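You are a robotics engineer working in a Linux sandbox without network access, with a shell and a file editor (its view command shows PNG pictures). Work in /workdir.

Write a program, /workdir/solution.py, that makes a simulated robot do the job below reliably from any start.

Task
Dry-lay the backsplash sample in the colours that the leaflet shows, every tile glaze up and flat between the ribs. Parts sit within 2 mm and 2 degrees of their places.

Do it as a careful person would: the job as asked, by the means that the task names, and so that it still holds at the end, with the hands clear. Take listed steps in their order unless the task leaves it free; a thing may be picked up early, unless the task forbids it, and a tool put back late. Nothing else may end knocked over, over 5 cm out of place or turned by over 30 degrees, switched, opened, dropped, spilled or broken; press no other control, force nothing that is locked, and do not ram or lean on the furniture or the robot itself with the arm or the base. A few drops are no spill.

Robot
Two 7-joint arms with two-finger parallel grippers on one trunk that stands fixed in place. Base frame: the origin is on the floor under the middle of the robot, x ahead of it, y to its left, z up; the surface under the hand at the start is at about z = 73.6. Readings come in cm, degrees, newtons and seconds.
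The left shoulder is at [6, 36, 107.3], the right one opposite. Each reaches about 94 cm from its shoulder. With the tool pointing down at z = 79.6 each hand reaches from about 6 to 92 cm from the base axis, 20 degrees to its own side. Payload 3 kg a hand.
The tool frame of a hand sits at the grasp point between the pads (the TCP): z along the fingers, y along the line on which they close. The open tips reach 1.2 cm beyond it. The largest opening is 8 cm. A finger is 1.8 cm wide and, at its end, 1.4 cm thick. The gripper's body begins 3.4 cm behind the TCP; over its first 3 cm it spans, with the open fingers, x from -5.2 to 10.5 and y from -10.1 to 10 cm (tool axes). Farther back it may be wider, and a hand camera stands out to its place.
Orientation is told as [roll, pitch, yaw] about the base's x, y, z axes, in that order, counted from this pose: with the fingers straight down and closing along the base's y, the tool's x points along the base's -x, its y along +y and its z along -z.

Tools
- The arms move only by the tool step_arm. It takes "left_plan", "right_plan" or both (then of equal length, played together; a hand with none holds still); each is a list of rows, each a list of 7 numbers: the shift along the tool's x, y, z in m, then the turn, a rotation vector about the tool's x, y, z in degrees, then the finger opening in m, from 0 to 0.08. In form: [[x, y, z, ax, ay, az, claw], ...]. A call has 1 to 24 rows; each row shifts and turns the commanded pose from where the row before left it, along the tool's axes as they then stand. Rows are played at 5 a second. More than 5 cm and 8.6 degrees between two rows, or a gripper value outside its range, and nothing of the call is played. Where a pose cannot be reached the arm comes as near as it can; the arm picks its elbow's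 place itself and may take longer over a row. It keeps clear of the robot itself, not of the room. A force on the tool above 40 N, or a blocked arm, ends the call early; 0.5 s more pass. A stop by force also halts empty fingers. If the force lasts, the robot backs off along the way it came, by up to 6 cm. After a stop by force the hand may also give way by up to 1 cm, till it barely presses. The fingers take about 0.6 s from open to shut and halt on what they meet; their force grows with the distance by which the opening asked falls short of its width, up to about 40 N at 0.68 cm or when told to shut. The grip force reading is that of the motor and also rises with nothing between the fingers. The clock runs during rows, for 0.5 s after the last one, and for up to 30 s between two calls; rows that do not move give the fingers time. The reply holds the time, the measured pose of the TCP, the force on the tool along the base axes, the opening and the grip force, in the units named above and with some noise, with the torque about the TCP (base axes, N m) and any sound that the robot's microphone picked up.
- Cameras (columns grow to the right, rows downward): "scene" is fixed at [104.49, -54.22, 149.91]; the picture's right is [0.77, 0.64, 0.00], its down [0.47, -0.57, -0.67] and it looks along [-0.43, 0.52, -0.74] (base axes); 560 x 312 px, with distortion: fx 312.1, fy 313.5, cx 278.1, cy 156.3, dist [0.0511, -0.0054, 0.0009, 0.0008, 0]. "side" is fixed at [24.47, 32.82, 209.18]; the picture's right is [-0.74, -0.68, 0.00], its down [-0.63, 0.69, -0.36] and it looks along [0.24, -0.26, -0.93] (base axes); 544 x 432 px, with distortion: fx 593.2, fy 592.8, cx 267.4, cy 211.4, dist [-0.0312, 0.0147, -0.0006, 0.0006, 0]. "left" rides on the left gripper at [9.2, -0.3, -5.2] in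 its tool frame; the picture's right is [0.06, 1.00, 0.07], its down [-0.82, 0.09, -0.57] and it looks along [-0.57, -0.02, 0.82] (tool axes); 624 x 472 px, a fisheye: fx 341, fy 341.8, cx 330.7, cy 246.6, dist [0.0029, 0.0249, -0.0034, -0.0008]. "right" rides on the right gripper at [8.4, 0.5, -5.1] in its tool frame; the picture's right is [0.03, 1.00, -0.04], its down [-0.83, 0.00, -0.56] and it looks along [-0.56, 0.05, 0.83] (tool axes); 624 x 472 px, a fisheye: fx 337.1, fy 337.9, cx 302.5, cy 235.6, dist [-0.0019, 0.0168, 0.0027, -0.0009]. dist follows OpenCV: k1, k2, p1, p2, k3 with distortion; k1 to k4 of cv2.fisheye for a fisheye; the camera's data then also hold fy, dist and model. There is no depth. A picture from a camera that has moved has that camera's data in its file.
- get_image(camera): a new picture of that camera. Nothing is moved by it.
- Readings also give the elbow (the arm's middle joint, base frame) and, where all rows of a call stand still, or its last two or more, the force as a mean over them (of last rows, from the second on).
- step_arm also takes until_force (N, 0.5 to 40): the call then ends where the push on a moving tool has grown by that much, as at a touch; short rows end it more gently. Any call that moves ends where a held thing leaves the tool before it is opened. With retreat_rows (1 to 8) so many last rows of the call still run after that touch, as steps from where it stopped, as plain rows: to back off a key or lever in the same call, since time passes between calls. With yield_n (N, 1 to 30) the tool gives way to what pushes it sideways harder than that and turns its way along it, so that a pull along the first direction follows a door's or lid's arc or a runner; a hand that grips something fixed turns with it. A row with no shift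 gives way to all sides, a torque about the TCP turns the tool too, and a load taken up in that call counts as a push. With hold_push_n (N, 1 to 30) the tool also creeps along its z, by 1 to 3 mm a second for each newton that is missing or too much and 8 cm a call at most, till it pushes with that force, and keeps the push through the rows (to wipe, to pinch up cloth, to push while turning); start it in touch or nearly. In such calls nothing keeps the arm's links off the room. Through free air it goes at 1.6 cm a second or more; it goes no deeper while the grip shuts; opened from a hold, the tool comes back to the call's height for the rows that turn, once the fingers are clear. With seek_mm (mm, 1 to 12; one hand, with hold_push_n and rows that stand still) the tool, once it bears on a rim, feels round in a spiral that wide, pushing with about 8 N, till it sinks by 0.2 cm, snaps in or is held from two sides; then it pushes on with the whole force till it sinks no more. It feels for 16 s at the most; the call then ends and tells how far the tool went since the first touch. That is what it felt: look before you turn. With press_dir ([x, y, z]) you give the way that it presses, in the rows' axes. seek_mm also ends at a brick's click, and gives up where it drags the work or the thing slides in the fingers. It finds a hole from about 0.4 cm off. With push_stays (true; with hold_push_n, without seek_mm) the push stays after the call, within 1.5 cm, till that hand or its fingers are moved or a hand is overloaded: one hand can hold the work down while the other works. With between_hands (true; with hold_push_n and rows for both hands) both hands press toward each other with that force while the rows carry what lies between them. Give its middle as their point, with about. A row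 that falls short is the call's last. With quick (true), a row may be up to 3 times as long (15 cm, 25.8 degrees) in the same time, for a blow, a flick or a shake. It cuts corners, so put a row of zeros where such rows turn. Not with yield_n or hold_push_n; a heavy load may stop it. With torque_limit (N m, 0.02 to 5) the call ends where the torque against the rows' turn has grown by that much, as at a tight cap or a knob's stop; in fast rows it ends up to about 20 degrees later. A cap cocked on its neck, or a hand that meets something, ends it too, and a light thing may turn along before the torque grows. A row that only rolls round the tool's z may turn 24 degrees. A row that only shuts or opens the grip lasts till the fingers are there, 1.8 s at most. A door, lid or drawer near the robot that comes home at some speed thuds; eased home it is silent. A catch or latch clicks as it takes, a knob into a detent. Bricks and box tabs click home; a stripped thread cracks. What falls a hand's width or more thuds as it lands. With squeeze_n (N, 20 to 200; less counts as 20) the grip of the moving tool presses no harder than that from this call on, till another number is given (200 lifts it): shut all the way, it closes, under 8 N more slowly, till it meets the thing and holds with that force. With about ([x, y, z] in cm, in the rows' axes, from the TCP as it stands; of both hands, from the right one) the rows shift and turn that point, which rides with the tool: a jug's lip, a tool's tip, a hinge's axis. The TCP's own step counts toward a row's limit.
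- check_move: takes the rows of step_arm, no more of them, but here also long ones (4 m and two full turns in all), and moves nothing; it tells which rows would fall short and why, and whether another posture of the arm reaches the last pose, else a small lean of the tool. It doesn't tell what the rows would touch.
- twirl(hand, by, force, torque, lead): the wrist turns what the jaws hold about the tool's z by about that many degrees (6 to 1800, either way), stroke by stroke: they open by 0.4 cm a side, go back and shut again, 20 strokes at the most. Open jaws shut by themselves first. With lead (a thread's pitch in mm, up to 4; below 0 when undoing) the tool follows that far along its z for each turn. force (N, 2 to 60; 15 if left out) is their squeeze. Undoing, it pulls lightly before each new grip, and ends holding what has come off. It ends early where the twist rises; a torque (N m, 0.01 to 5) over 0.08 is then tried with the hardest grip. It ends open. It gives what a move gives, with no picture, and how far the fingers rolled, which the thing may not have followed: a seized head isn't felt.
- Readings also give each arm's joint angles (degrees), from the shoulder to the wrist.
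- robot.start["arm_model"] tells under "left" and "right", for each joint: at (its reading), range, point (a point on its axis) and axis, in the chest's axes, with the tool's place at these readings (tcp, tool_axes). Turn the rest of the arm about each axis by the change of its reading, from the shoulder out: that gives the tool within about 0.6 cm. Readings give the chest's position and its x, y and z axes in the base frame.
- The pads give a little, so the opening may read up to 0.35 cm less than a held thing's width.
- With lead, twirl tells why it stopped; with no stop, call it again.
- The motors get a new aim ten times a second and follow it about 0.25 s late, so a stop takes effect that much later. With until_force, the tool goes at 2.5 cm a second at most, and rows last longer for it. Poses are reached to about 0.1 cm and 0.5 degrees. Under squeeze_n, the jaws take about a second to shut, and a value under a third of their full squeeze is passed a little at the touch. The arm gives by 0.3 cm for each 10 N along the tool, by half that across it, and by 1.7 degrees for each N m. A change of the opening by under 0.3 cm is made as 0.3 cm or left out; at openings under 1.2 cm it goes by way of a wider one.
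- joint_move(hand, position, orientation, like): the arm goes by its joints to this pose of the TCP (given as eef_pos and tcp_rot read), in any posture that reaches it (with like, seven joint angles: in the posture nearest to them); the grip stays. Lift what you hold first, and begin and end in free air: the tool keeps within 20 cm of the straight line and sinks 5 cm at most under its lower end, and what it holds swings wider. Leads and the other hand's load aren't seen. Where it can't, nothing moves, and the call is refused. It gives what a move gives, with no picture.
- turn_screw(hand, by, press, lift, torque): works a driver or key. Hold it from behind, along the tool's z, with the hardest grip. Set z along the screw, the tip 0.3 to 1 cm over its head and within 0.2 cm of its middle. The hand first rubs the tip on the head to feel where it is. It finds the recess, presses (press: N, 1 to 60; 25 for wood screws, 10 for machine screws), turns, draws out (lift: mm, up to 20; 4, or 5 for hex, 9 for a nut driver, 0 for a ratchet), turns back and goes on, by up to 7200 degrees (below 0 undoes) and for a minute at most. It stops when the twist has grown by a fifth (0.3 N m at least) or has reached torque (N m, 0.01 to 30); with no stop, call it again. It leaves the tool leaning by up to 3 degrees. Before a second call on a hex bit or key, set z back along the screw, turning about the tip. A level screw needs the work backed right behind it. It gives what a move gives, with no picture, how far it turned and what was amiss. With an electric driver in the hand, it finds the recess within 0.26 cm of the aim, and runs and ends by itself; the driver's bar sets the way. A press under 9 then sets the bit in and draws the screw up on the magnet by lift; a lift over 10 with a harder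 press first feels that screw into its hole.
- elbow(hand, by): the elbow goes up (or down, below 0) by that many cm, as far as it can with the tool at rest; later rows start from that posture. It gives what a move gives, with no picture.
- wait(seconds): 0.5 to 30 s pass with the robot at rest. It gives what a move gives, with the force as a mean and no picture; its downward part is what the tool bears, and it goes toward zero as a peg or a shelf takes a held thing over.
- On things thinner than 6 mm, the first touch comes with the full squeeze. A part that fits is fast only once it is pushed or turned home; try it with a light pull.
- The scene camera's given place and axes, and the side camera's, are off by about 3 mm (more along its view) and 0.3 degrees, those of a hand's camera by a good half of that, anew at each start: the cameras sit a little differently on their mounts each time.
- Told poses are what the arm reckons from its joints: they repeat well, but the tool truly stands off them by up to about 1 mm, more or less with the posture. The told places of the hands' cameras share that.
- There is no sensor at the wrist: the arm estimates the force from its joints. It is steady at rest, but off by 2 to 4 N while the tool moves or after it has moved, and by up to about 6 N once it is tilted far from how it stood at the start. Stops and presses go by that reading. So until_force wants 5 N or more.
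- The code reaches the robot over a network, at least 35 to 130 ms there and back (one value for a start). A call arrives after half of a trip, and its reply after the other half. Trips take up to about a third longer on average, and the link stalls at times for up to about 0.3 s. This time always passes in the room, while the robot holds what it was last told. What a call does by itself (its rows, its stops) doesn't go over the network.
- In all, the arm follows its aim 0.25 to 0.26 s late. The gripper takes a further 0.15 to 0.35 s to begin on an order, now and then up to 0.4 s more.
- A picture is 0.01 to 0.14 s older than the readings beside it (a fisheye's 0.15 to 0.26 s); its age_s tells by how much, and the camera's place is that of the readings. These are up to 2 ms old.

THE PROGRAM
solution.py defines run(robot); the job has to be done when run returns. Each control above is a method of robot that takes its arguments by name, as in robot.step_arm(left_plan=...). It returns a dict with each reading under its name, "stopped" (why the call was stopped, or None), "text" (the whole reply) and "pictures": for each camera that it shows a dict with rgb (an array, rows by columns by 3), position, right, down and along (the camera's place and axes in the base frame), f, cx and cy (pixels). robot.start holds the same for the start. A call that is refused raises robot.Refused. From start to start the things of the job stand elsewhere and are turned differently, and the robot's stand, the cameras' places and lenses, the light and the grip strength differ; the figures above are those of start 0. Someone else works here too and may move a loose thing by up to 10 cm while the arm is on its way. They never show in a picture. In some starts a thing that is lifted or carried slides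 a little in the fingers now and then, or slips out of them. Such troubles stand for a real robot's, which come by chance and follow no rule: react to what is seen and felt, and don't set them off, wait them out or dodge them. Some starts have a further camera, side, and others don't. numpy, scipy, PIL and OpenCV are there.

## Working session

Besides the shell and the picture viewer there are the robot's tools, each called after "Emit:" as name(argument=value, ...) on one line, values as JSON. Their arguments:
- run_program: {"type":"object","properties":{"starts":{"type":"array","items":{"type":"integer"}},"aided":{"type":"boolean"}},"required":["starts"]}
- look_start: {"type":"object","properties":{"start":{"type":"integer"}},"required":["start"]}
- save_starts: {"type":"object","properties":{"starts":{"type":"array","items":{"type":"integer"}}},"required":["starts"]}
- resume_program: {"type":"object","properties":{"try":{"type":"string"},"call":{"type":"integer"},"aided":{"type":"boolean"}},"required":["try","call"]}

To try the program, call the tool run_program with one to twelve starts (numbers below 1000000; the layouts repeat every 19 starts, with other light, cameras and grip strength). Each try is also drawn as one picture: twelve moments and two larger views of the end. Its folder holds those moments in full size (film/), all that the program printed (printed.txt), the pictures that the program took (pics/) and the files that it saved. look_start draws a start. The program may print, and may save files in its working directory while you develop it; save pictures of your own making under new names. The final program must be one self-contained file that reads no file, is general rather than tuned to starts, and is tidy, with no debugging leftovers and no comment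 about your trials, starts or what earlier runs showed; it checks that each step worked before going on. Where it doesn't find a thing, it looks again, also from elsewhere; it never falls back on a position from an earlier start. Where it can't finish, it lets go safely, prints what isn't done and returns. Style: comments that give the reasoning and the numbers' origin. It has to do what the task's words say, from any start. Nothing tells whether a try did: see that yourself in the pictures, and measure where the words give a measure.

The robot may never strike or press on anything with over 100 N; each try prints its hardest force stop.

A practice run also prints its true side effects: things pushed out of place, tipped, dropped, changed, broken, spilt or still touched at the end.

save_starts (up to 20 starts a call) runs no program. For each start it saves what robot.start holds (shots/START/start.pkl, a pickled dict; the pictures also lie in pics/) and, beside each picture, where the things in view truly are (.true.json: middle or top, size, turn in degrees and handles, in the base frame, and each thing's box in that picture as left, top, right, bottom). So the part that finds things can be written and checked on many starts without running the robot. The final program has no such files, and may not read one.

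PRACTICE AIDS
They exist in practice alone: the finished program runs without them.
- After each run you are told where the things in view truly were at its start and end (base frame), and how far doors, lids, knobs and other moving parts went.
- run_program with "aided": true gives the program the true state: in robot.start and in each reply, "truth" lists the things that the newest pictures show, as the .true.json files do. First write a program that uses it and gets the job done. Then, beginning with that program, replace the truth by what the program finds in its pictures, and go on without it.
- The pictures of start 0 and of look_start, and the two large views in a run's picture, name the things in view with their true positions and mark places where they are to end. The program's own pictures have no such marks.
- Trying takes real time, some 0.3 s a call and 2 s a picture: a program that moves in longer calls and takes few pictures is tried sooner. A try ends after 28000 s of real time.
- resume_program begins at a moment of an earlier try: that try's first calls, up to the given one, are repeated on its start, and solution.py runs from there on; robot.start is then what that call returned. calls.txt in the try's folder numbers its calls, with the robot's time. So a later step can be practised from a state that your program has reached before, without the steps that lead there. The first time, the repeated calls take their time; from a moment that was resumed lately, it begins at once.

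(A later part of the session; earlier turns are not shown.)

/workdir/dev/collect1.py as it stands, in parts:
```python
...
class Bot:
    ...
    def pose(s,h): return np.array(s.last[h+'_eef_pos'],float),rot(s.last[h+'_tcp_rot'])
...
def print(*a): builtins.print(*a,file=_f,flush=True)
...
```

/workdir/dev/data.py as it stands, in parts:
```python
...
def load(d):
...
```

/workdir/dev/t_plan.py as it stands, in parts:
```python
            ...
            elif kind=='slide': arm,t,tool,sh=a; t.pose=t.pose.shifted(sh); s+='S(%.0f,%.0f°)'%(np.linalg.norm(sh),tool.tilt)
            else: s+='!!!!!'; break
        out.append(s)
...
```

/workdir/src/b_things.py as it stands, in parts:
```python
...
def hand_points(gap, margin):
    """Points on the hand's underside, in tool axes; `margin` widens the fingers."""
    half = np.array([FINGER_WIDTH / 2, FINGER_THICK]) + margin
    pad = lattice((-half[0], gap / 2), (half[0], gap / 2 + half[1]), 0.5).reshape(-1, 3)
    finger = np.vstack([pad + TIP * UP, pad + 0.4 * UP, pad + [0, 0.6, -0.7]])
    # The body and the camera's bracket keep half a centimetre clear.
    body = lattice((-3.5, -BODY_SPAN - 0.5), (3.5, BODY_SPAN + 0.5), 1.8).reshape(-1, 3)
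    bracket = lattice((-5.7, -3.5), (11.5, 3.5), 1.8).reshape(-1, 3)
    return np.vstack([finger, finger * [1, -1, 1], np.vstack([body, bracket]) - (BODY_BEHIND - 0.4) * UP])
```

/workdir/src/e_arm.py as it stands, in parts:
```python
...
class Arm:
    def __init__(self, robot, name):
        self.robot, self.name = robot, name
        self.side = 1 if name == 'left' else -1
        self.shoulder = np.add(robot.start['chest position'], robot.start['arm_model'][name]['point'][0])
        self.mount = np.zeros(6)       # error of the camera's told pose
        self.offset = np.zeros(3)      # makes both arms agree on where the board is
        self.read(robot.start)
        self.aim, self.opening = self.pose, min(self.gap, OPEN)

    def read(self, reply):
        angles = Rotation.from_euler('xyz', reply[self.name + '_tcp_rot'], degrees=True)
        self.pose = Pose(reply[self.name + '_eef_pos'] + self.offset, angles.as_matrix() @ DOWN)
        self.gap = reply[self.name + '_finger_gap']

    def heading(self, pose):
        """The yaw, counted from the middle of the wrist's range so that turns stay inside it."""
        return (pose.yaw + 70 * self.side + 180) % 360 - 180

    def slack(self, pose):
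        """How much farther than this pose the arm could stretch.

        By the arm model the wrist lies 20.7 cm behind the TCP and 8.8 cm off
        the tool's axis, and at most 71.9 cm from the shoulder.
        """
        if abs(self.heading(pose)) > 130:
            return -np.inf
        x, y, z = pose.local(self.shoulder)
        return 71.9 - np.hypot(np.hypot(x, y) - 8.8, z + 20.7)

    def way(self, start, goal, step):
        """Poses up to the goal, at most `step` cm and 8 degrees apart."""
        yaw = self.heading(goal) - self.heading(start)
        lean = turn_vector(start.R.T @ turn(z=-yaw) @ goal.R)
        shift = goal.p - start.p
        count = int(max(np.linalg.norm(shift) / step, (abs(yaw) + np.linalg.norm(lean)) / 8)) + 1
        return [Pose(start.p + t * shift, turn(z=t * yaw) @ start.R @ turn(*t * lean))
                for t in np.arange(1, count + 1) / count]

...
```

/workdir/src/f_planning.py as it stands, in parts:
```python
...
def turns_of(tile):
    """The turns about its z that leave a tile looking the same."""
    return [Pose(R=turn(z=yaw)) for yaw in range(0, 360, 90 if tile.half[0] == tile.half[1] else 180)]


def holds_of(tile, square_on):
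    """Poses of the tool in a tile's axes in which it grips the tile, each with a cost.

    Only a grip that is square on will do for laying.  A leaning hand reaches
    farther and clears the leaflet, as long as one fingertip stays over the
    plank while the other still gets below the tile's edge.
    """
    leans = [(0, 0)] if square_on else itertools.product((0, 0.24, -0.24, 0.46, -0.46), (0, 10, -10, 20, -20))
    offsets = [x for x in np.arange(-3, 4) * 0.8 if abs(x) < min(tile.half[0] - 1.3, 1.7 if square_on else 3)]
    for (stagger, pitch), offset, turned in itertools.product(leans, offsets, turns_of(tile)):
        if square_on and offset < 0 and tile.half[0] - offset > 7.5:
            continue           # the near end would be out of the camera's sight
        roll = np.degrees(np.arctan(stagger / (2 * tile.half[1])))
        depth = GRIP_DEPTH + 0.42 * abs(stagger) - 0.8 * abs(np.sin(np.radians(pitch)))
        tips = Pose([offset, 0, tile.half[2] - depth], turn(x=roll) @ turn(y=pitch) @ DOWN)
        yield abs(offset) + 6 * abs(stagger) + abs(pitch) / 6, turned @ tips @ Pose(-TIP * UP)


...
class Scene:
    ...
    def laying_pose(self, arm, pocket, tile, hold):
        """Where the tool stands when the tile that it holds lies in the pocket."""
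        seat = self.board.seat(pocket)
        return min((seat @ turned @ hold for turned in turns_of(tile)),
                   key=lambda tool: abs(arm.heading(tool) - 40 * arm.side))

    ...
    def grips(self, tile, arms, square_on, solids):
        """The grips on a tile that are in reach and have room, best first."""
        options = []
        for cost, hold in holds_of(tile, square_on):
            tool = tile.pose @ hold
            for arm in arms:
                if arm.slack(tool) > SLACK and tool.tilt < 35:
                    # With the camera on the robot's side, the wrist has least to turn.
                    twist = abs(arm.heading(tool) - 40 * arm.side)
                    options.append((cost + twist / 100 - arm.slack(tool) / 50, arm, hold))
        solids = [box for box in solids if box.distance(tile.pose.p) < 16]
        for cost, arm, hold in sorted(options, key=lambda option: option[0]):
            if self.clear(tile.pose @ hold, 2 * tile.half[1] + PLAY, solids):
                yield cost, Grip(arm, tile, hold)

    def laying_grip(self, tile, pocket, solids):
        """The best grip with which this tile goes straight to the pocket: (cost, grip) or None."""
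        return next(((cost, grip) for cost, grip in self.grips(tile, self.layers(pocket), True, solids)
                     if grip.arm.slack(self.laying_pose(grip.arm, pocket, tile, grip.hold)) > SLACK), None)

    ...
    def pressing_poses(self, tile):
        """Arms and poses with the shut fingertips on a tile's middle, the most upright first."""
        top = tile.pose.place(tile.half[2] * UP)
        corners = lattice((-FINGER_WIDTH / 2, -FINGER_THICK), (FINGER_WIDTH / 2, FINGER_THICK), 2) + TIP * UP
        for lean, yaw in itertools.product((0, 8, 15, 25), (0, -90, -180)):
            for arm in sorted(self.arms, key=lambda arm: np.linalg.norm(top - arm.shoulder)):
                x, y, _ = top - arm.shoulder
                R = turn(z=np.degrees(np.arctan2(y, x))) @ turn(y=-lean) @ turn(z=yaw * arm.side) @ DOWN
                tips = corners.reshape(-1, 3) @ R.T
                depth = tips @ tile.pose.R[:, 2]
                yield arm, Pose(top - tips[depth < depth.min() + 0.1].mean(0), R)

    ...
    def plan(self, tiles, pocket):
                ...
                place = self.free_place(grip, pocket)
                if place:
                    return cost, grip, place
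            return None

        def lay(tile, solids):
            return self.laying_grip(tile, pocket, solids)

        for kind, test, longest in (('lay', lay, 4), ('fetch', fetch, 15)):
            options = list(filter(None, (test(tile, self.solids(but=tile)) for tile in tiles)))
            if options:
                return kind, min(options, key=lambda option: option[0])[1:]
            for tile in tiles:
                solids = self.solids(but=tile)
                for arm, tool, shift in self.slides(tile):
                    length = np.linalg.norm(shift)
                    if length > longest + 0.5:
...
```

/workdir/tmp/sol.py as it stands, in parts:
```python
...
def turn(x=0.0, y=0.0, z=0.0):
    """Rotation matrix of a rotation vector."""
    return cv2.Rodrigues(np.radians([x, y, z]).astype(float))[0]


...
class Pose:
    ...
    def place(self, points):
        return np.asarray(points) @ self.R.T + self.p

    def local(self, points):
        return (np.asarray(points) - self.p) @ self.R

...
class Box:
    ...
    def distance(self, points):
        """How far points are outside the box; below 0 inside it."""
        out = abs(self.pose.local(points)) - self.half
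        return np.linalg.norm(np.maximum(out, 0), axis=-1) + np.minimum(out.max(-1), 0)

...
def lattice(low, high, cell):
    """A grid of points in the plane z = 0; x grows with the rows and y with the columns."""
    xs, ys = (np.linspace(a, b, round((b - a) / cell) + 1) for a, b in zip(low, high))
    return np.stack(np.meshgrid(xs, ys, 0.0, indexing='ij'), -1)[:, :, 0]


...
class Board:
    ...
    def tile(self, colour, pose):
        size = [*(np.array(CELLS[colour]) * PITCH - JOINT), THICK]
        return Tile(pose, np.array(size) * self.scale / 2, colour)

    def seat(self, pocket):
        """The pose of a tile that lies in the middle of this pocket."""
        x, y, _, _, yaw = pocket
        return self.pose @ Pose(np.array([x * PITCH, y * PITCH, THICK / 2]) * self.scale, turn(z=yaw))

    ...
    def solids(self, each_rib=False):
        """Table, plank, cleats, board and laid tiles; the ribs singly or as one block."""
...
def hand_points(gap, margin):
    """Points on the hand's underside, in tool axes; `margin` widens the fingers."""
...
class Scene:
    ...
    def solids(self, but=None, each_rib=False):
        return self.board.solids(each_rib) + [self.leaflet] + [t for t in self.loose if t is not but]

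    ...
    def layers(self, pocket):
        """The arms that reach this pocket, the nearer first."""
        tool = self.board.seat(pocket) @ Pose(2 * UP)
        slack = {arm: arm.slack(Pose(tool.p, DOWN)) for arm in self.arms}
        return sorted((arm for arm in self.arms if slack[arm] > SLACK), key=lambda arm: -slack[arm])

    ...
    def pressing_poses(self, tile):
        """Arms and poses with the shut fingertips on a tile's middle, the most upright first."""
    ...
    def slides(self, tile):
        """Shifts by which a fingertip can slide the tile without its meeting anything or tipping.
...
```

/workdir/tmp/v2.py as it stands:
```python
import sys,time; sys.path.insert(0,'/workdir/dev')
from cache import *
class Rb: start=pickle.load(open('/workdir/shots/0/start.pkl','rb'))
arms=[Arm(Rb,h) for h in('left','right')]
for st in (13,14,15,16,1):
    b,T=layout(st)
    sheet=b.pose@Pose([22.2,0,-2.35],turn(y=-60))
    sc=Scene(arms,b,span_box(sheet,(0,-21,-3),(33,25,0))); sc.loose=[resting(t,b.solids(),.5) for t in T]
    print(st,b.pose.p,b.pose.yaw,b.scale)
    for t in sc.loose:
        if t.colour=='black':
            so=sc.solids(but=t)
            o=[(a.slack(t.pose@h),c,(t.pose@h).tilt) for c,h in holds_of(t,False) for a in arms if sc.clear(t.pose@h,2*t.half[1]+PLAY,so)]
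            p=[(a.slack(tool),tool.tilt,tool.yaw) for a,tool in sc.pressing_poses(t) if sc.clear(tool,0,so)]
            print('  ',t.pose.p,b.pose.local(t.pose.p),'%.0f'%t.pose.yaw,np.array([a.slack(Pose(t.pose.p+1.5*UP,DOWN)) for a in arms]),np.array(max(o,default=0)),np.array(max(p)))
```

```bash
cd /workdir && python - <<'E'
import pickle
d=pickle.load(open('shots/3/start.pkl','rb'))
for h in('left','right'): m=d['arm_model'][h]; print(m['at'],m['range'][6],m['axis'][6],m['tcp'],m['point'][0])
s=open('src/e_arm.py').read()
a=s.index("    def heading("); b=s.index("    def slack(")
s=s[:a]+'''    def bearing(self, point):
        x, y, _ = point - self.shoulder
        return np.degrees(np.arctan2(y, x))

    def twist(self, pose):
        """The wrist's turn, counted from the middle of its range: the yaw less the arm's bearing."""
        return (pose.yaw - self.bearing(pose.p) - self.middle + 180) % 360 - 180

'''+s[b:]
s=s.replace("if abs(self.heading(pose)) > 130:","if abs(self.twist(pose)) > 150:        # the joint goes 164 degrees either way")
s=s.replace("yaw = self.heading(goal) - self.heading(start)","yaw = self.twist(goal) + self.bearing(goal.p) - self.twist(start) - self.bearing(start.p)")
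s=s.replace('''        self.shoulder = np.add(robot.start['chest position'], robot.start['arm_model'][name]['point'][0])
''','''        model = robot.start['arm_model'][name]
        self.shoulder = np.add(robot.start['chest position'], model['point'][0])
        self.middle = np.mean(model['range'][-1])
''')
open('src/e_arm.py','w').write(s)
s=open('src/f_planning.py').read()
s=s.replace("abs(arm.heading(tool) - 40 * arm.side)","abs(arm.twist(tool))").replace(".heading(",".twist(")
s=s.replace('''                    # With the camera on the robot's side, the wrist has least to turn.
                    twist = abs(arm.twist(tool))
                    options.append((cost + twist / 100 - arm.slack(tool) / 50, arm, hold))''','''                    strain = abs(arm.twist(tool)) / 100 + 1.5 / arm.slack(tool)
                    options.append((cost + strain, arm, hold))''')
s=s.replace("(0, 10, -10, 20, -20)","range(-28, 29, 7)").replace("(0, 8, 15, 25)","(0, 8, 15, 23, 31)")
s=s.replace('''                x, y, _ = top - arm.shoulder
                R = turn(z=np.degrees(np.arctan2(y, x))) @''','''                R = turn(z=arm.bearing(top)) @''')
open('src/f_planning.py','w').write(s)
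E
python dev/t_plan.py "range(10)" > tmp/o.txt & python dev/t_plan.py "range(10,19)" > tmp/o2.txt; wait; cat tmp/o.txt tmp/o2.txt
```

```text
[1.58, -5.11, -0.16, 124.89, 0.01, 60.29, 1.52] [-209.0, 119.0] [0.0013, 0.0003, 1.0] [57.59, 34.72, -0.41] [6.0, 36.0, 0.0]
[23.48, 2.86, 4.28, 114.49, -0.27, 62.69, 27.87] [-209.0, 119.0] [-0.0003, -0.0006, -1.0] [56.03, -9.75, 0.14] [6.0, -36.0, 0.0]
0 b:l b:S(1,0°)r0.8 b:Fl(0.0,r6,p7)r g:r w:r w:r g:l y:l g:r w:r g:l w:l b:r r:l r:r t1
1 b:l0.8 b:S(2,0°)r0.8 b:Fl(0.0,r12,p0)r g:r w:r w:l g:r y:l g:r w:l g:r w:l b:r r:l r:r t1
2 b:S(1,0°)l1.6 b:S(3,15°)l0.8 b:S(4,0°)r g:r w:r w:r g:r y:r g:l w:l g:l w:l b:l r:r r:l t2
3 b:l b:l b:S(1,0°)l1.6 g:l w:l w:r g:r y:l g:l w:l g:S(1,0°)r w:r1.6 b:r r:r r:S(1,0°)l t1
4 b:S(2,0°)r0.8 b:S(3,0°)l0.8 b:S(4,0°)r g:r w:r w:r g:r y:r g:r w:r g:l w:l b:l r:r r:l0.8 t2
5 b:l1.6 b:S(1,8°)r1.6 b:S(2,0°)r0.8 g:r w:r w:l g:l y:r g:l w:r g:S(1,0°)l w:r b:l r:r r:l t1
6 b:S(1,0°)l1.6 b:r1.6 b:S(4,15°)l0.8 g:r w:r w:r g:l y:l g:l w:r g:S(1,0°)r w:l b:r r:l r:r t1
7 b:l0.8 b:r1.6 b:r1.6 g:r w:r w:r g:l y:l g:r w:l g:l w:l b:r r:r r:S(1,0°)l1.6 t0
8 b:l1.6 b:r1.6 b:Fl(0.0,r6,p0)r g:r w:r w:l g:r y:r g:r w:l g:l w:r0.8 b:l r:l r:r t0
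9 b:S(1,0°)r0.8 b:S(1,0°)r0.8 b:Fl(0.0,r6,p7)r g:r w:r w:l g:r y:r g:S(1,0°)r w:l g:r w:l b:l r:l r:r t2
10 b:S(2,0°)l b:S(1,0°)r0.8 b:S(4,0°)l g:l w:r w:l g:l y:l g:l w:S(1,0°)r g:S(1,0°)r w:r b:r r:l r:r t2
11 b:l b:r1.6 b:S(3,0°)r1.6 g:r w:r w:r g:r y:r g:r w:r g:S(4,0°)r0.8 w:l b:l r:l r:r t1
12 b:r0.8 b:S(1,0°)l1.6 b:S(3,0°)r g:r w:r w:r g:r y:l g:r w:r g:l w:l b:r r:l r:r t1
13 b:Fr(0.8,r-6,p-14)l b:S(4,0°)r b:S(1,23°)Fl(0.8,r12,p7)r g:r w:r w:l g:r y:l g:l w:r g:l w:l b:r r:r r:S(4,15°)l t3
14 b:S(2,0°)r b:S(2,8°)r b:Fr(0.0,r12,p14)r g:r w:r w:r g:r y:l g:r w:r g:Fl(0.0,r0,p0)r w:l b:r r:r r:S(4,15°)l t2
15 b:S(2,15°)l1.6 b:S(2,8°)r b:Fr(0.0,r6,p28)r g:r w:r w:r g:r y:l g:l w:r g:l0.8 w:l b:r r:r r:S(3,8°)l t2
16 b:S(1,0°)l b:Fr(0.0,r12,p0)l b:Fl(0.0,r12,p-7)r g:r w:r w:r g:l y:r g:l w:S(1,0°)r g:l w:l b:l r:S(1,0°)l r:S(3,8°)r t3
17 b:S(1,8°)l b:S(1,0°)r b:S(4,0°)l g:r w:l w:r g:l y:l g:l w:r g:l w:r b:r r:r r:l t2
18 b:S(1,0°)r1.6 b:S(2,0°)l0.8 b:S(4,8°)l g:r w:r w:r g:r y:l g:r w:l g:l w:l b:r r:l r:r t2
```

```bash
cd /workdir && python - <<'E'
s=open('src/e_arm.py').read()
s=s.replace("self.middle = np.mean(model['range'][-1])","self.middle = np.mean(model['range'][-1]) * self.side      # of the wrist's turn")
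s=s.replace('''    def slack(''','''    def strain(self, pose):
        """Least, and 0, with the camera on the robot's side and a little outward."""
        return abs(self.twist(pose) - 25 * self.side) / 100

    def slack(''')
open('src/e_arm.py','w').write(s)
s=open('src/f_planning.py').read()
s=s.replace("key=lambda tool: abs(arm.twist(tool))","key=arm.strain").replace("for turned in turns_of(tile)),\n                   key=arm.strain)","for turned in turns_of(tile)), key=arm.strain)")
s=s.replace('''                    strain = abs(arm.twist(tool)) / 100 + 1.5 / arm.slack(tool)
                    options.append((cost + strain, arm, hold))''','''                    options.append((cost + arm.strain(tool) + 1.5 / arm.slack(tool), arm, hold))''')
a=s.index("    leans = [(0, 0)]"); b=s.index("        roll = np")
s=s[:a]+'''    offsets = [x for x in np.arange(-3, 4) * 0.8 if abs(x) < tile.half[0] - 1.3]
    ways = itertools.product((0, 0.24, -0.24, 0.46, -0.46), range(-28, 29, 7), offsets)
    for (stagger, pitch, offset), turned in itertools.product([(0, 0, 0)] if square_on else ways, turns_of(tile)):
'''+s[b:]
s=s.replace("        return next(((cost, grip) for cost","        way = np.linalg.norm(self.board.seat(pocket).p - tile.pose.p)\n        return next(((cost + way / 10, grip) for cost")
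s=s.replace("(('lay', lay, 4)","(('lay', lay, 5)")
open('src/f_planning.py','w').write(s)
E
python dev/t_plan.py "range(10)" > tmp/o.txt & python dev/t_plan.py "range(10,19)" > tmp/o2.txt; wait; cat tmp/o.txt tmp/o2.txt
```

```text
0 b:l b:S(1,0°)r b:Fl(0.0,r6,p7)r g:l w:l w:r g:l y:l g:r w:r g:l w:r b:r r:l r:r t1
1 b:S(1,0°)l b:S(2,0°)r b:Fl(0.0,r12,p0)r g:l w:l w:l g:r y:l g:r w:r g:r w:l b:r r:l r:r t2
2 b:S(4,15°)l b:S(4,0°)r b:S(4,0°)l g:l w:l w:l g:l y:r g:r w:r g:r w:r b:l r:r r:l t2
3 b:l b:l b:S(2,0°)l g:l w:l w:l g:l y:l g:r w:r g:S(1,0°)r w:S(1,0°)r b:r r:r r:S(1,0°)l t1
4 b:S(3,0°)r b:S(4,0°)r b:S(5,0°)r g:l w:l w:r g:l y:r g:r w:r g:l w:r b:l r:r r:S(1,0°)l t2
5 b:S(1,0°)l b:S(3,0°)r b:S(4,8°)r g:l w:l w:r g:l y:r g:r w:r g:S(1,0°)l w:r b:l r:l r:r t2
6 b:S(2,0°)l b:S(2,0°)r b:Fr(0.0,r-12,p0)l g:l w:l w:r g:l y:l g:l w:r g:S(1,0°)r w:r b:r r:l r:r t2
7 b:S(1,0°)l b:S(2,0°)r b:S(2,8°)r g:l w:l w:r g:l y:l g:r w:r g:r w:l b:r r:r r:S(3,0°)l t2
8 b:S(2,8°)l b:S(2,0°)l b:S(2,0°)r g:l w:l w:l g:r y:r g:r w:l g:r w:S(1,0°)r b:l r:l r:r t1
9 b:S(1,0°)r b:S(2,0°)l b:S(4,0°)r g:r w:l w:l g:r y:r g:S(1,0°)r w:l g:r w:l b:l r:l r:r t2
10 b:S(2,0°)l b:S(2,0°)r b:S(4,0°)l g:l w:l w:r g:l y:l g:l w:S(1,0°)r g:S(1,0°)r w:r b:r r:l r:r t2
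11 b:l b:S(2,0°)r b:S(4,0°)r g:l w:l w:r g:r y:r g:r w:r g:S(1,0°)l w:l b:l r:l r:r t1
12 b:S(1,0°)r b:S(2,0°)l b:S(4,0°)r g:l w:l w:l g:l y:l g:r w:r g:r w:r b:r r:l r:r t1
13 b:Fr(0.8,r-6,p-14)l b:Fr(0.8,r-12,p14)r b:S(1,23°)Fl(0.8,r12,p7)r g:l w:l w:r g:l y:l g:r w:r g:r w:l b:r r:r r:S(4,15°)l t3
14 b:S(2,0°)r b:S(4,8°)r b:Fr(0.0,r-12,p-14)r g:r w:l w:r g:l y:l g:r w:r g:r w:l b:r r:r r:S(4,15°)l t2
15 b:Fr(0.0,r-6,p0)l b:Fl(0.0,r0,p-14)r b:!!!!! g:l w:l w:r g:r y:l g:r w:r g:S(1,0°)l w:l b:r r:r r:S(3,8°)l t2
16 b:S(1,0°)l b:Fr(0.0,r-12,p0)l b:Fl(0.0,r12,p-7)r g:l w:l w:r g:l y:r g:r w:r g:l w:S(1,0°)r b:l r:S(1,0°)l r:S(3,8°)r t2
17 b:S(1,8°)l b:S(2,0°)r b:S(4,0°)l g:l w:l w:r g:l y:l g:r w:r g:l w:r b:r r:l r:r t1
18 b:S(2,0°)r b:S(3,0°)l b:S(4,8°)r g:l w:l w:r g:l y:l g:r w:r g:r w:l b:r r:l r:r t2
```

```bash
cd /workdir && cat >> tmp/v2.py <<'E'
            if st==15 and abs(t.pose.p[1])<1:
                for a,tool in sc.pressing_poses(t):
                    P=tool.place(hand_points(0,.1)); d=[x.distance(P).min() for x in so]
                    if tool.tilt>14: print(a.name,'%.0f %.0f slack %.1f'%(tool.tilt,a.twist(tool),a.slack(tool)),np.argmin(d),'%.2f'%min(d))
E
python tmp/v2.py | grep -E '^(left|right)'
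```

```text
right 15 -45 slack -2.2 7 0.80
left 15 45 slack -2.3 7 0.80
right 15 45 slack -2.7 8 0.26
left 15 -45 slack -2.8 8 0.30
right 15 135 slack -2.2 8 0.01
left 15 -135 slack -2.3 8 0.05
right 23 -45 slack -0.1 2 -0.31
left 23 45 slack -0.2 2 -0.31
right 23 45 slack -0.5 7 -0.24
left 23 -45 slack -0.6 7 -0.24
right 23 135 slack -0.1 1 1.08
left 23 -135 slack -0.2 1 1.08
right 31 -45 slack 1.6 1 -0.40
left 31 45 slack 1.5 1 -0.40
right 31 45 slack 1.2 2 -0.26
left 31 -45 slack 1.2 2 -0.26
right 31 135 slack 1.6 7 0.61
left 31 -135 slack 1.5 7 0.61
```

```bash
cd /workdir && cat > tmp/v2.py <<'E'
import sys; sys.argv=['',"[15]"]
src=open('/workdir/dev/t_plan.py').read().replace("else: s+='!!!!!'; break","else: raise KeyError")
try: exec(src)
except KeyError:
    t=[t for t in sc.loose if t.colour==col][0]; print(t.pose.p,sc.layers(pk))
    so=sc.solids(but=t)
    for a,tool in sc.pressing_poses(t):
        P=tool.place(hand_points(0,.1)); d=[x.distance(P).min() for x in so]
        if tool.tilt>14: print(a.name,'%.0f %.0f slack %.1f'%(tool.tilt,a.twist(tool),a.slack(tool)),np.argmin(d),'%.2f'%min(d),tool.local(P[so[np.argmin(d)].distance(P).argmin()]))
    print(len(list(sc.slides(t))))
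E
python tmp/v2.py
```

```text
[84.7  -0.1  75.99] [<sol.Arm object at 0x7fca823ec2d0>]
right 15 -45 slack -2.2 9 0.43 [11.5 -3.5 -3. ]
left 15 45 slack -2.3 8 0.16 [11.5  3.5 -3. ]
right 15 45 slack -2.7 10 0.26 [  3.5 -10.6  -3. ]
left 15 -45 slack -2.8 10 0.30 [ 3.5 10.6 -3. ]
right 15 135 slack -2.2 10 0.01 [11.5  3.5 -3. ]
left 15 -135 slack -2.3 10 0.05 [11.5 -3.5 -3. ]
right 23 -45 slack -0.1 9 -0.37 [ 9.78 -1.75 -3.  ]
left 23 45 slack -0.2 8 -0.37 [ 9.78  1.75 -3.  ]
right 23 45 slack -0.5 9 -0.24 [ 1.75 10.6  -3.  ]
left 23 -45 slack -0.6 8 -0.24 [  1.75 -10.6   -3.  ]
right 23 135 slack -0.1 9 0.84 [-5.7 -3.5 -3. ]
left 23 -135 slack -0.2 9 0.84 [-5.7  3.5 -3. ]
right 31 -45 slack 1.6 1 -0.40 [11.5 -3.5 -3. ]
left 31 45 slack 1.5 1 -0.40 [11.5 -3.5 -3. ]
right 31 45 slack 1.2 9 -0.47 [-3.5   7.07 -3.  ]
left 31 -45 slack 1.2 9 -0.47 [-3.5  -7.07 -3.  ]
right 31 135 slack 1.6 9 -0.02 [-5.7 -3.5 -3. ]
left 31 -135 slack 1.5 9 -0.02 [-5.7  3.5 -3. ]
0
```

```bash
cd /workdir && ls runs/007_start0/film runs/006_start17/film; python - <<'E'
import cv2,glob,numpy as np
fs=sorted(glob.glob('/workdir/runs/007_start0/film/*'))+sorted(glob.glob('/workdir/runs/006_start3/film/*'))
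print([cv2.imread(f).shape for f in fs][:15])
E
```

```text
runs/006_start17/film:
00_0s.png
01_17s.png
02_43s.png
03_61s.png
04_79s.png
05_101s.png
06_127s.png
07_152s.png
08_180s.png
09_212s.png
10_265s.png
11_306s.png

runs/007_start0/film:
00_0s.png
01_20s.png
02_32s.png
03_50s.png
04_68s.png
05_86s.png
06_97s.png
07_114s.png
08_135s.png
09_160s.png
10_178s.png
11_205s.png
[(400, 640, 3), (400, 640, 3), (400, 640, 3), (400, 640, 3), (400, 640, 3), (400, 640, 3), (400, 640, 3), (400, 640, 3), (400, 640, 3), (400, 640, 3), (400, 640, 3), (400, 640, 3), (400, 640, 3), (400, 640, 3), (400, 640, 3)]
```

View /workdir/runs/006_start3/film.png

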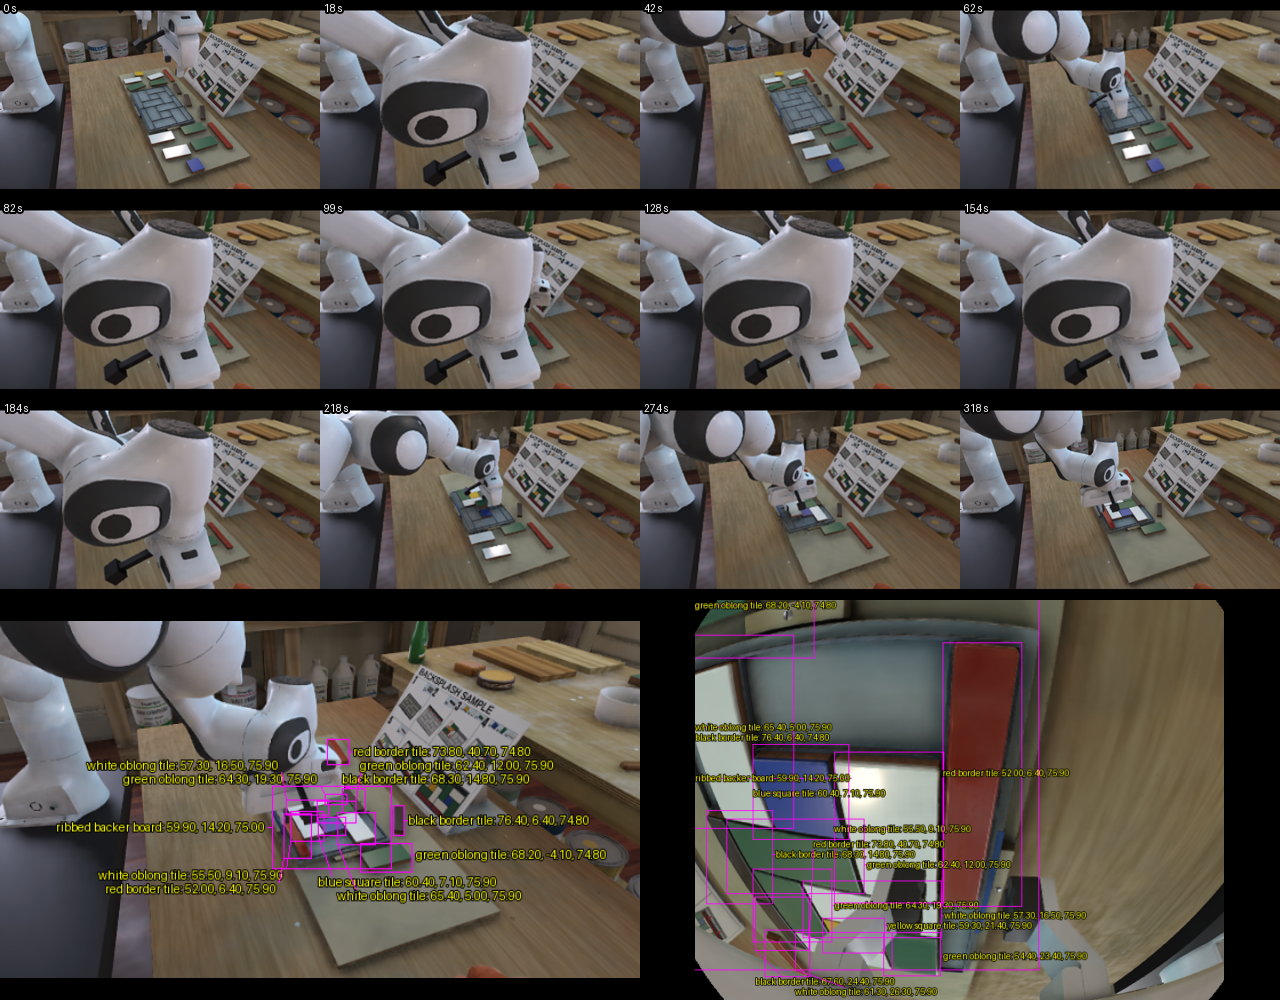

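```bash
cd /workdir && python - <<'E'
s=open('src/b_things.py').read()
s=s.replace("bracket = lattice((-5.7, -3.5), (11.5, 3.5), 1.8)","bracket = lattice((3.5, -2.5), (11.5, 2.5), 1.8)")
open('src/b_things.py','w').write(s)
s=open('src/f_planning.py').read()
s=s.replace("(0, 8, 15, 23, 31)","range(0, 36, 5)")
open('src/f_planning.py','w').write(s)
E
python dev/t_plan.py "[13,14,15,16]"; cat src/e_arm.py
```

```text
13 b:Fr(0.8,r-6,p-14)l b:Fr(0.8,r-12,p14)r b:S(1,20°)Fl(0.8,r12,p7)r g:l w:l w:r g:l y:l g:r w:r g:r w:l b:r r:r r:S(4,15°)l t2
14 b:S(2,0°)r b:S(4,5°)r b:Fr(0.0,r-12,p-14)r g:r w:l w:r g:l y:l g:r w:r g:r w:l b:r r:r r:S(4,15°)l t1
15 b:Fr(0.0,r-6,p0)l b:Fl(0.0,r0,p-14)r b:S(1,30°)Fr(2.4,r-6,p-14)r g:l w:l w:r g:r y:l g:r w:r g:S(1,0°)l w:l b:r r:r r:S(3,10°)l t2
16 b:S(1,0°)l b:Fr(0.0,r-12,p0)l b:Fl(0.0,r12,p-7)r g:l w:l w:r g:l y:r g:r w:r g:l w:S(1,0°)r b:l r:S(1,0°)l r:S(3,10°)r t2
# ----------------------------------------------------------------- the arms
class Setback(Exception):
    """A step did not work; the hand is made free and the step is planned anew."""


TOUCH = 6      # the lightest touch that stands out of the force reading's 2 to 4 N of error
GUARD = 9      # ends a move near things when it meets what it should not


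class Arm:
    def __init__(self, robot, name):
        self.robot, self.name = robot, name
        self.side = 1 if name == 'left' else -1
        model = robot.start['arm_model'][name]
        self.shoulder = np.add(robot.start['chest position'], model['point'][0])
        self.middle = np.mean(model['range'][-1]) * self.side      # of the wrist's turn
        self.mount = np.zeros(6)       # error of the camera's told pose
        self.offset = np.zeros(3)      # makes both arms agree on where the board is
        self.read(robot.start)
        self.aim, self.opening = self.pose, min(self.gap, OPEN)

    def read(self, reply):
        angles = Rotation.from_euler('xyz', reply[self.name + '_tcp_rot'], degrees=True)
        self.pose = Pose(reply[self.name + '_eef_pos'] + self.offset, angles.as_matrix() @ DOWN)
        self.gap = reply[self.name + '_finger_gap']

    def bearing(self, point):
        x, y, _ = point - self.shoulder
        return np.degrees(np.arctan2(y, x))

    def twist(self, pose):
        """The wrist's turn, counted from the middle of its range: the yaw less the arm's bearing."""
        return (pose.yaw - self.bearing(pose.p) - self.middle + 180) % 360 - 180

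    def strain(self, pose):
        """Least, and 0, with the camera on the robot's side and a little outward."""
        return abs(self.twist(pose) - 25 * self.side) / 100

    def slack(self, pose):
        """How much farther than this pose the arm could stretch.

        By the arm model the wrist lies 20.7 cm behind the TCP and 8.8 cm off
        the tool's axis, and at most 71.9 cm from the shoulder.
        """
        if abs(self.twist(pose)) > 150:        # the joint goes 164 degrees either way
            return -np.inf
        x, y, z = pose.local(self.shoulder)
        return 71.9 - np.hypot(np.hypot(x, y) - 8.8, z + 20.7)

    def way(self, start, goal, step):
        """Poses up to the goal, at most `step` cm and 8 degrees apart."""
        yaw = self.twist(goal) + self.bearing(goal.p) - self.twist(start) - self.bearing(start.p)
        lean = turn_vector(start.R.T @ turn(z=-yaw) @ goal.R)
        shift = goal.p - start.p
        count = int(max(np.linalg.norm(shift) / step, (abs(yaw) + np.linalg.norm(lean)) / 8)) + 1
        return [Pose(start.p + t * shift, turn(z=t * yaw) @ start.R @ turn(*t * lean))
                for t in np.arange(1, count + 1) / count]

    def move(self, *goals, step=4.0, opening=None, rest=1, **options):
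        """Go through the goals and stand for `rest` rows.  Returns why it was stopped, if it was."""
        self.opening = self.opening if opening is None else opening
        poses = [self.aim]
        for goal in goals:
            poses += self.way(poses[-1], goal, step)
        rows = []
        for pose in poses[1:] + poses[-1:] * rest:
            change = self.aim.inverse() @ pose
            row = np.r_[change.p.round(2), turn_vector(change.R).round(1)]
            self.aim = self.aim.nudged(row)
            rows.append(np.r_[row[:3] / 100, row[3:], self.opening / 100].tolist())
        for first in range(0, len(rows), 24):
            reply = self.robot.step_arm(**{self.name + '_plan': rows[first:first + 24]}, **options)
            self.read(reply)
            if reply['stopped']:
                self.aim = self.pose
                return reply['stopped']
        return None

    def look(self):
        picture = self.robot.get_image(camera=self.name)['pictures'][self.name]
        view = View(picture, self.mount, hand_boxes(self.pose, self.gap))
        view.told = view.told.shifted(self.offset)
        return view
```

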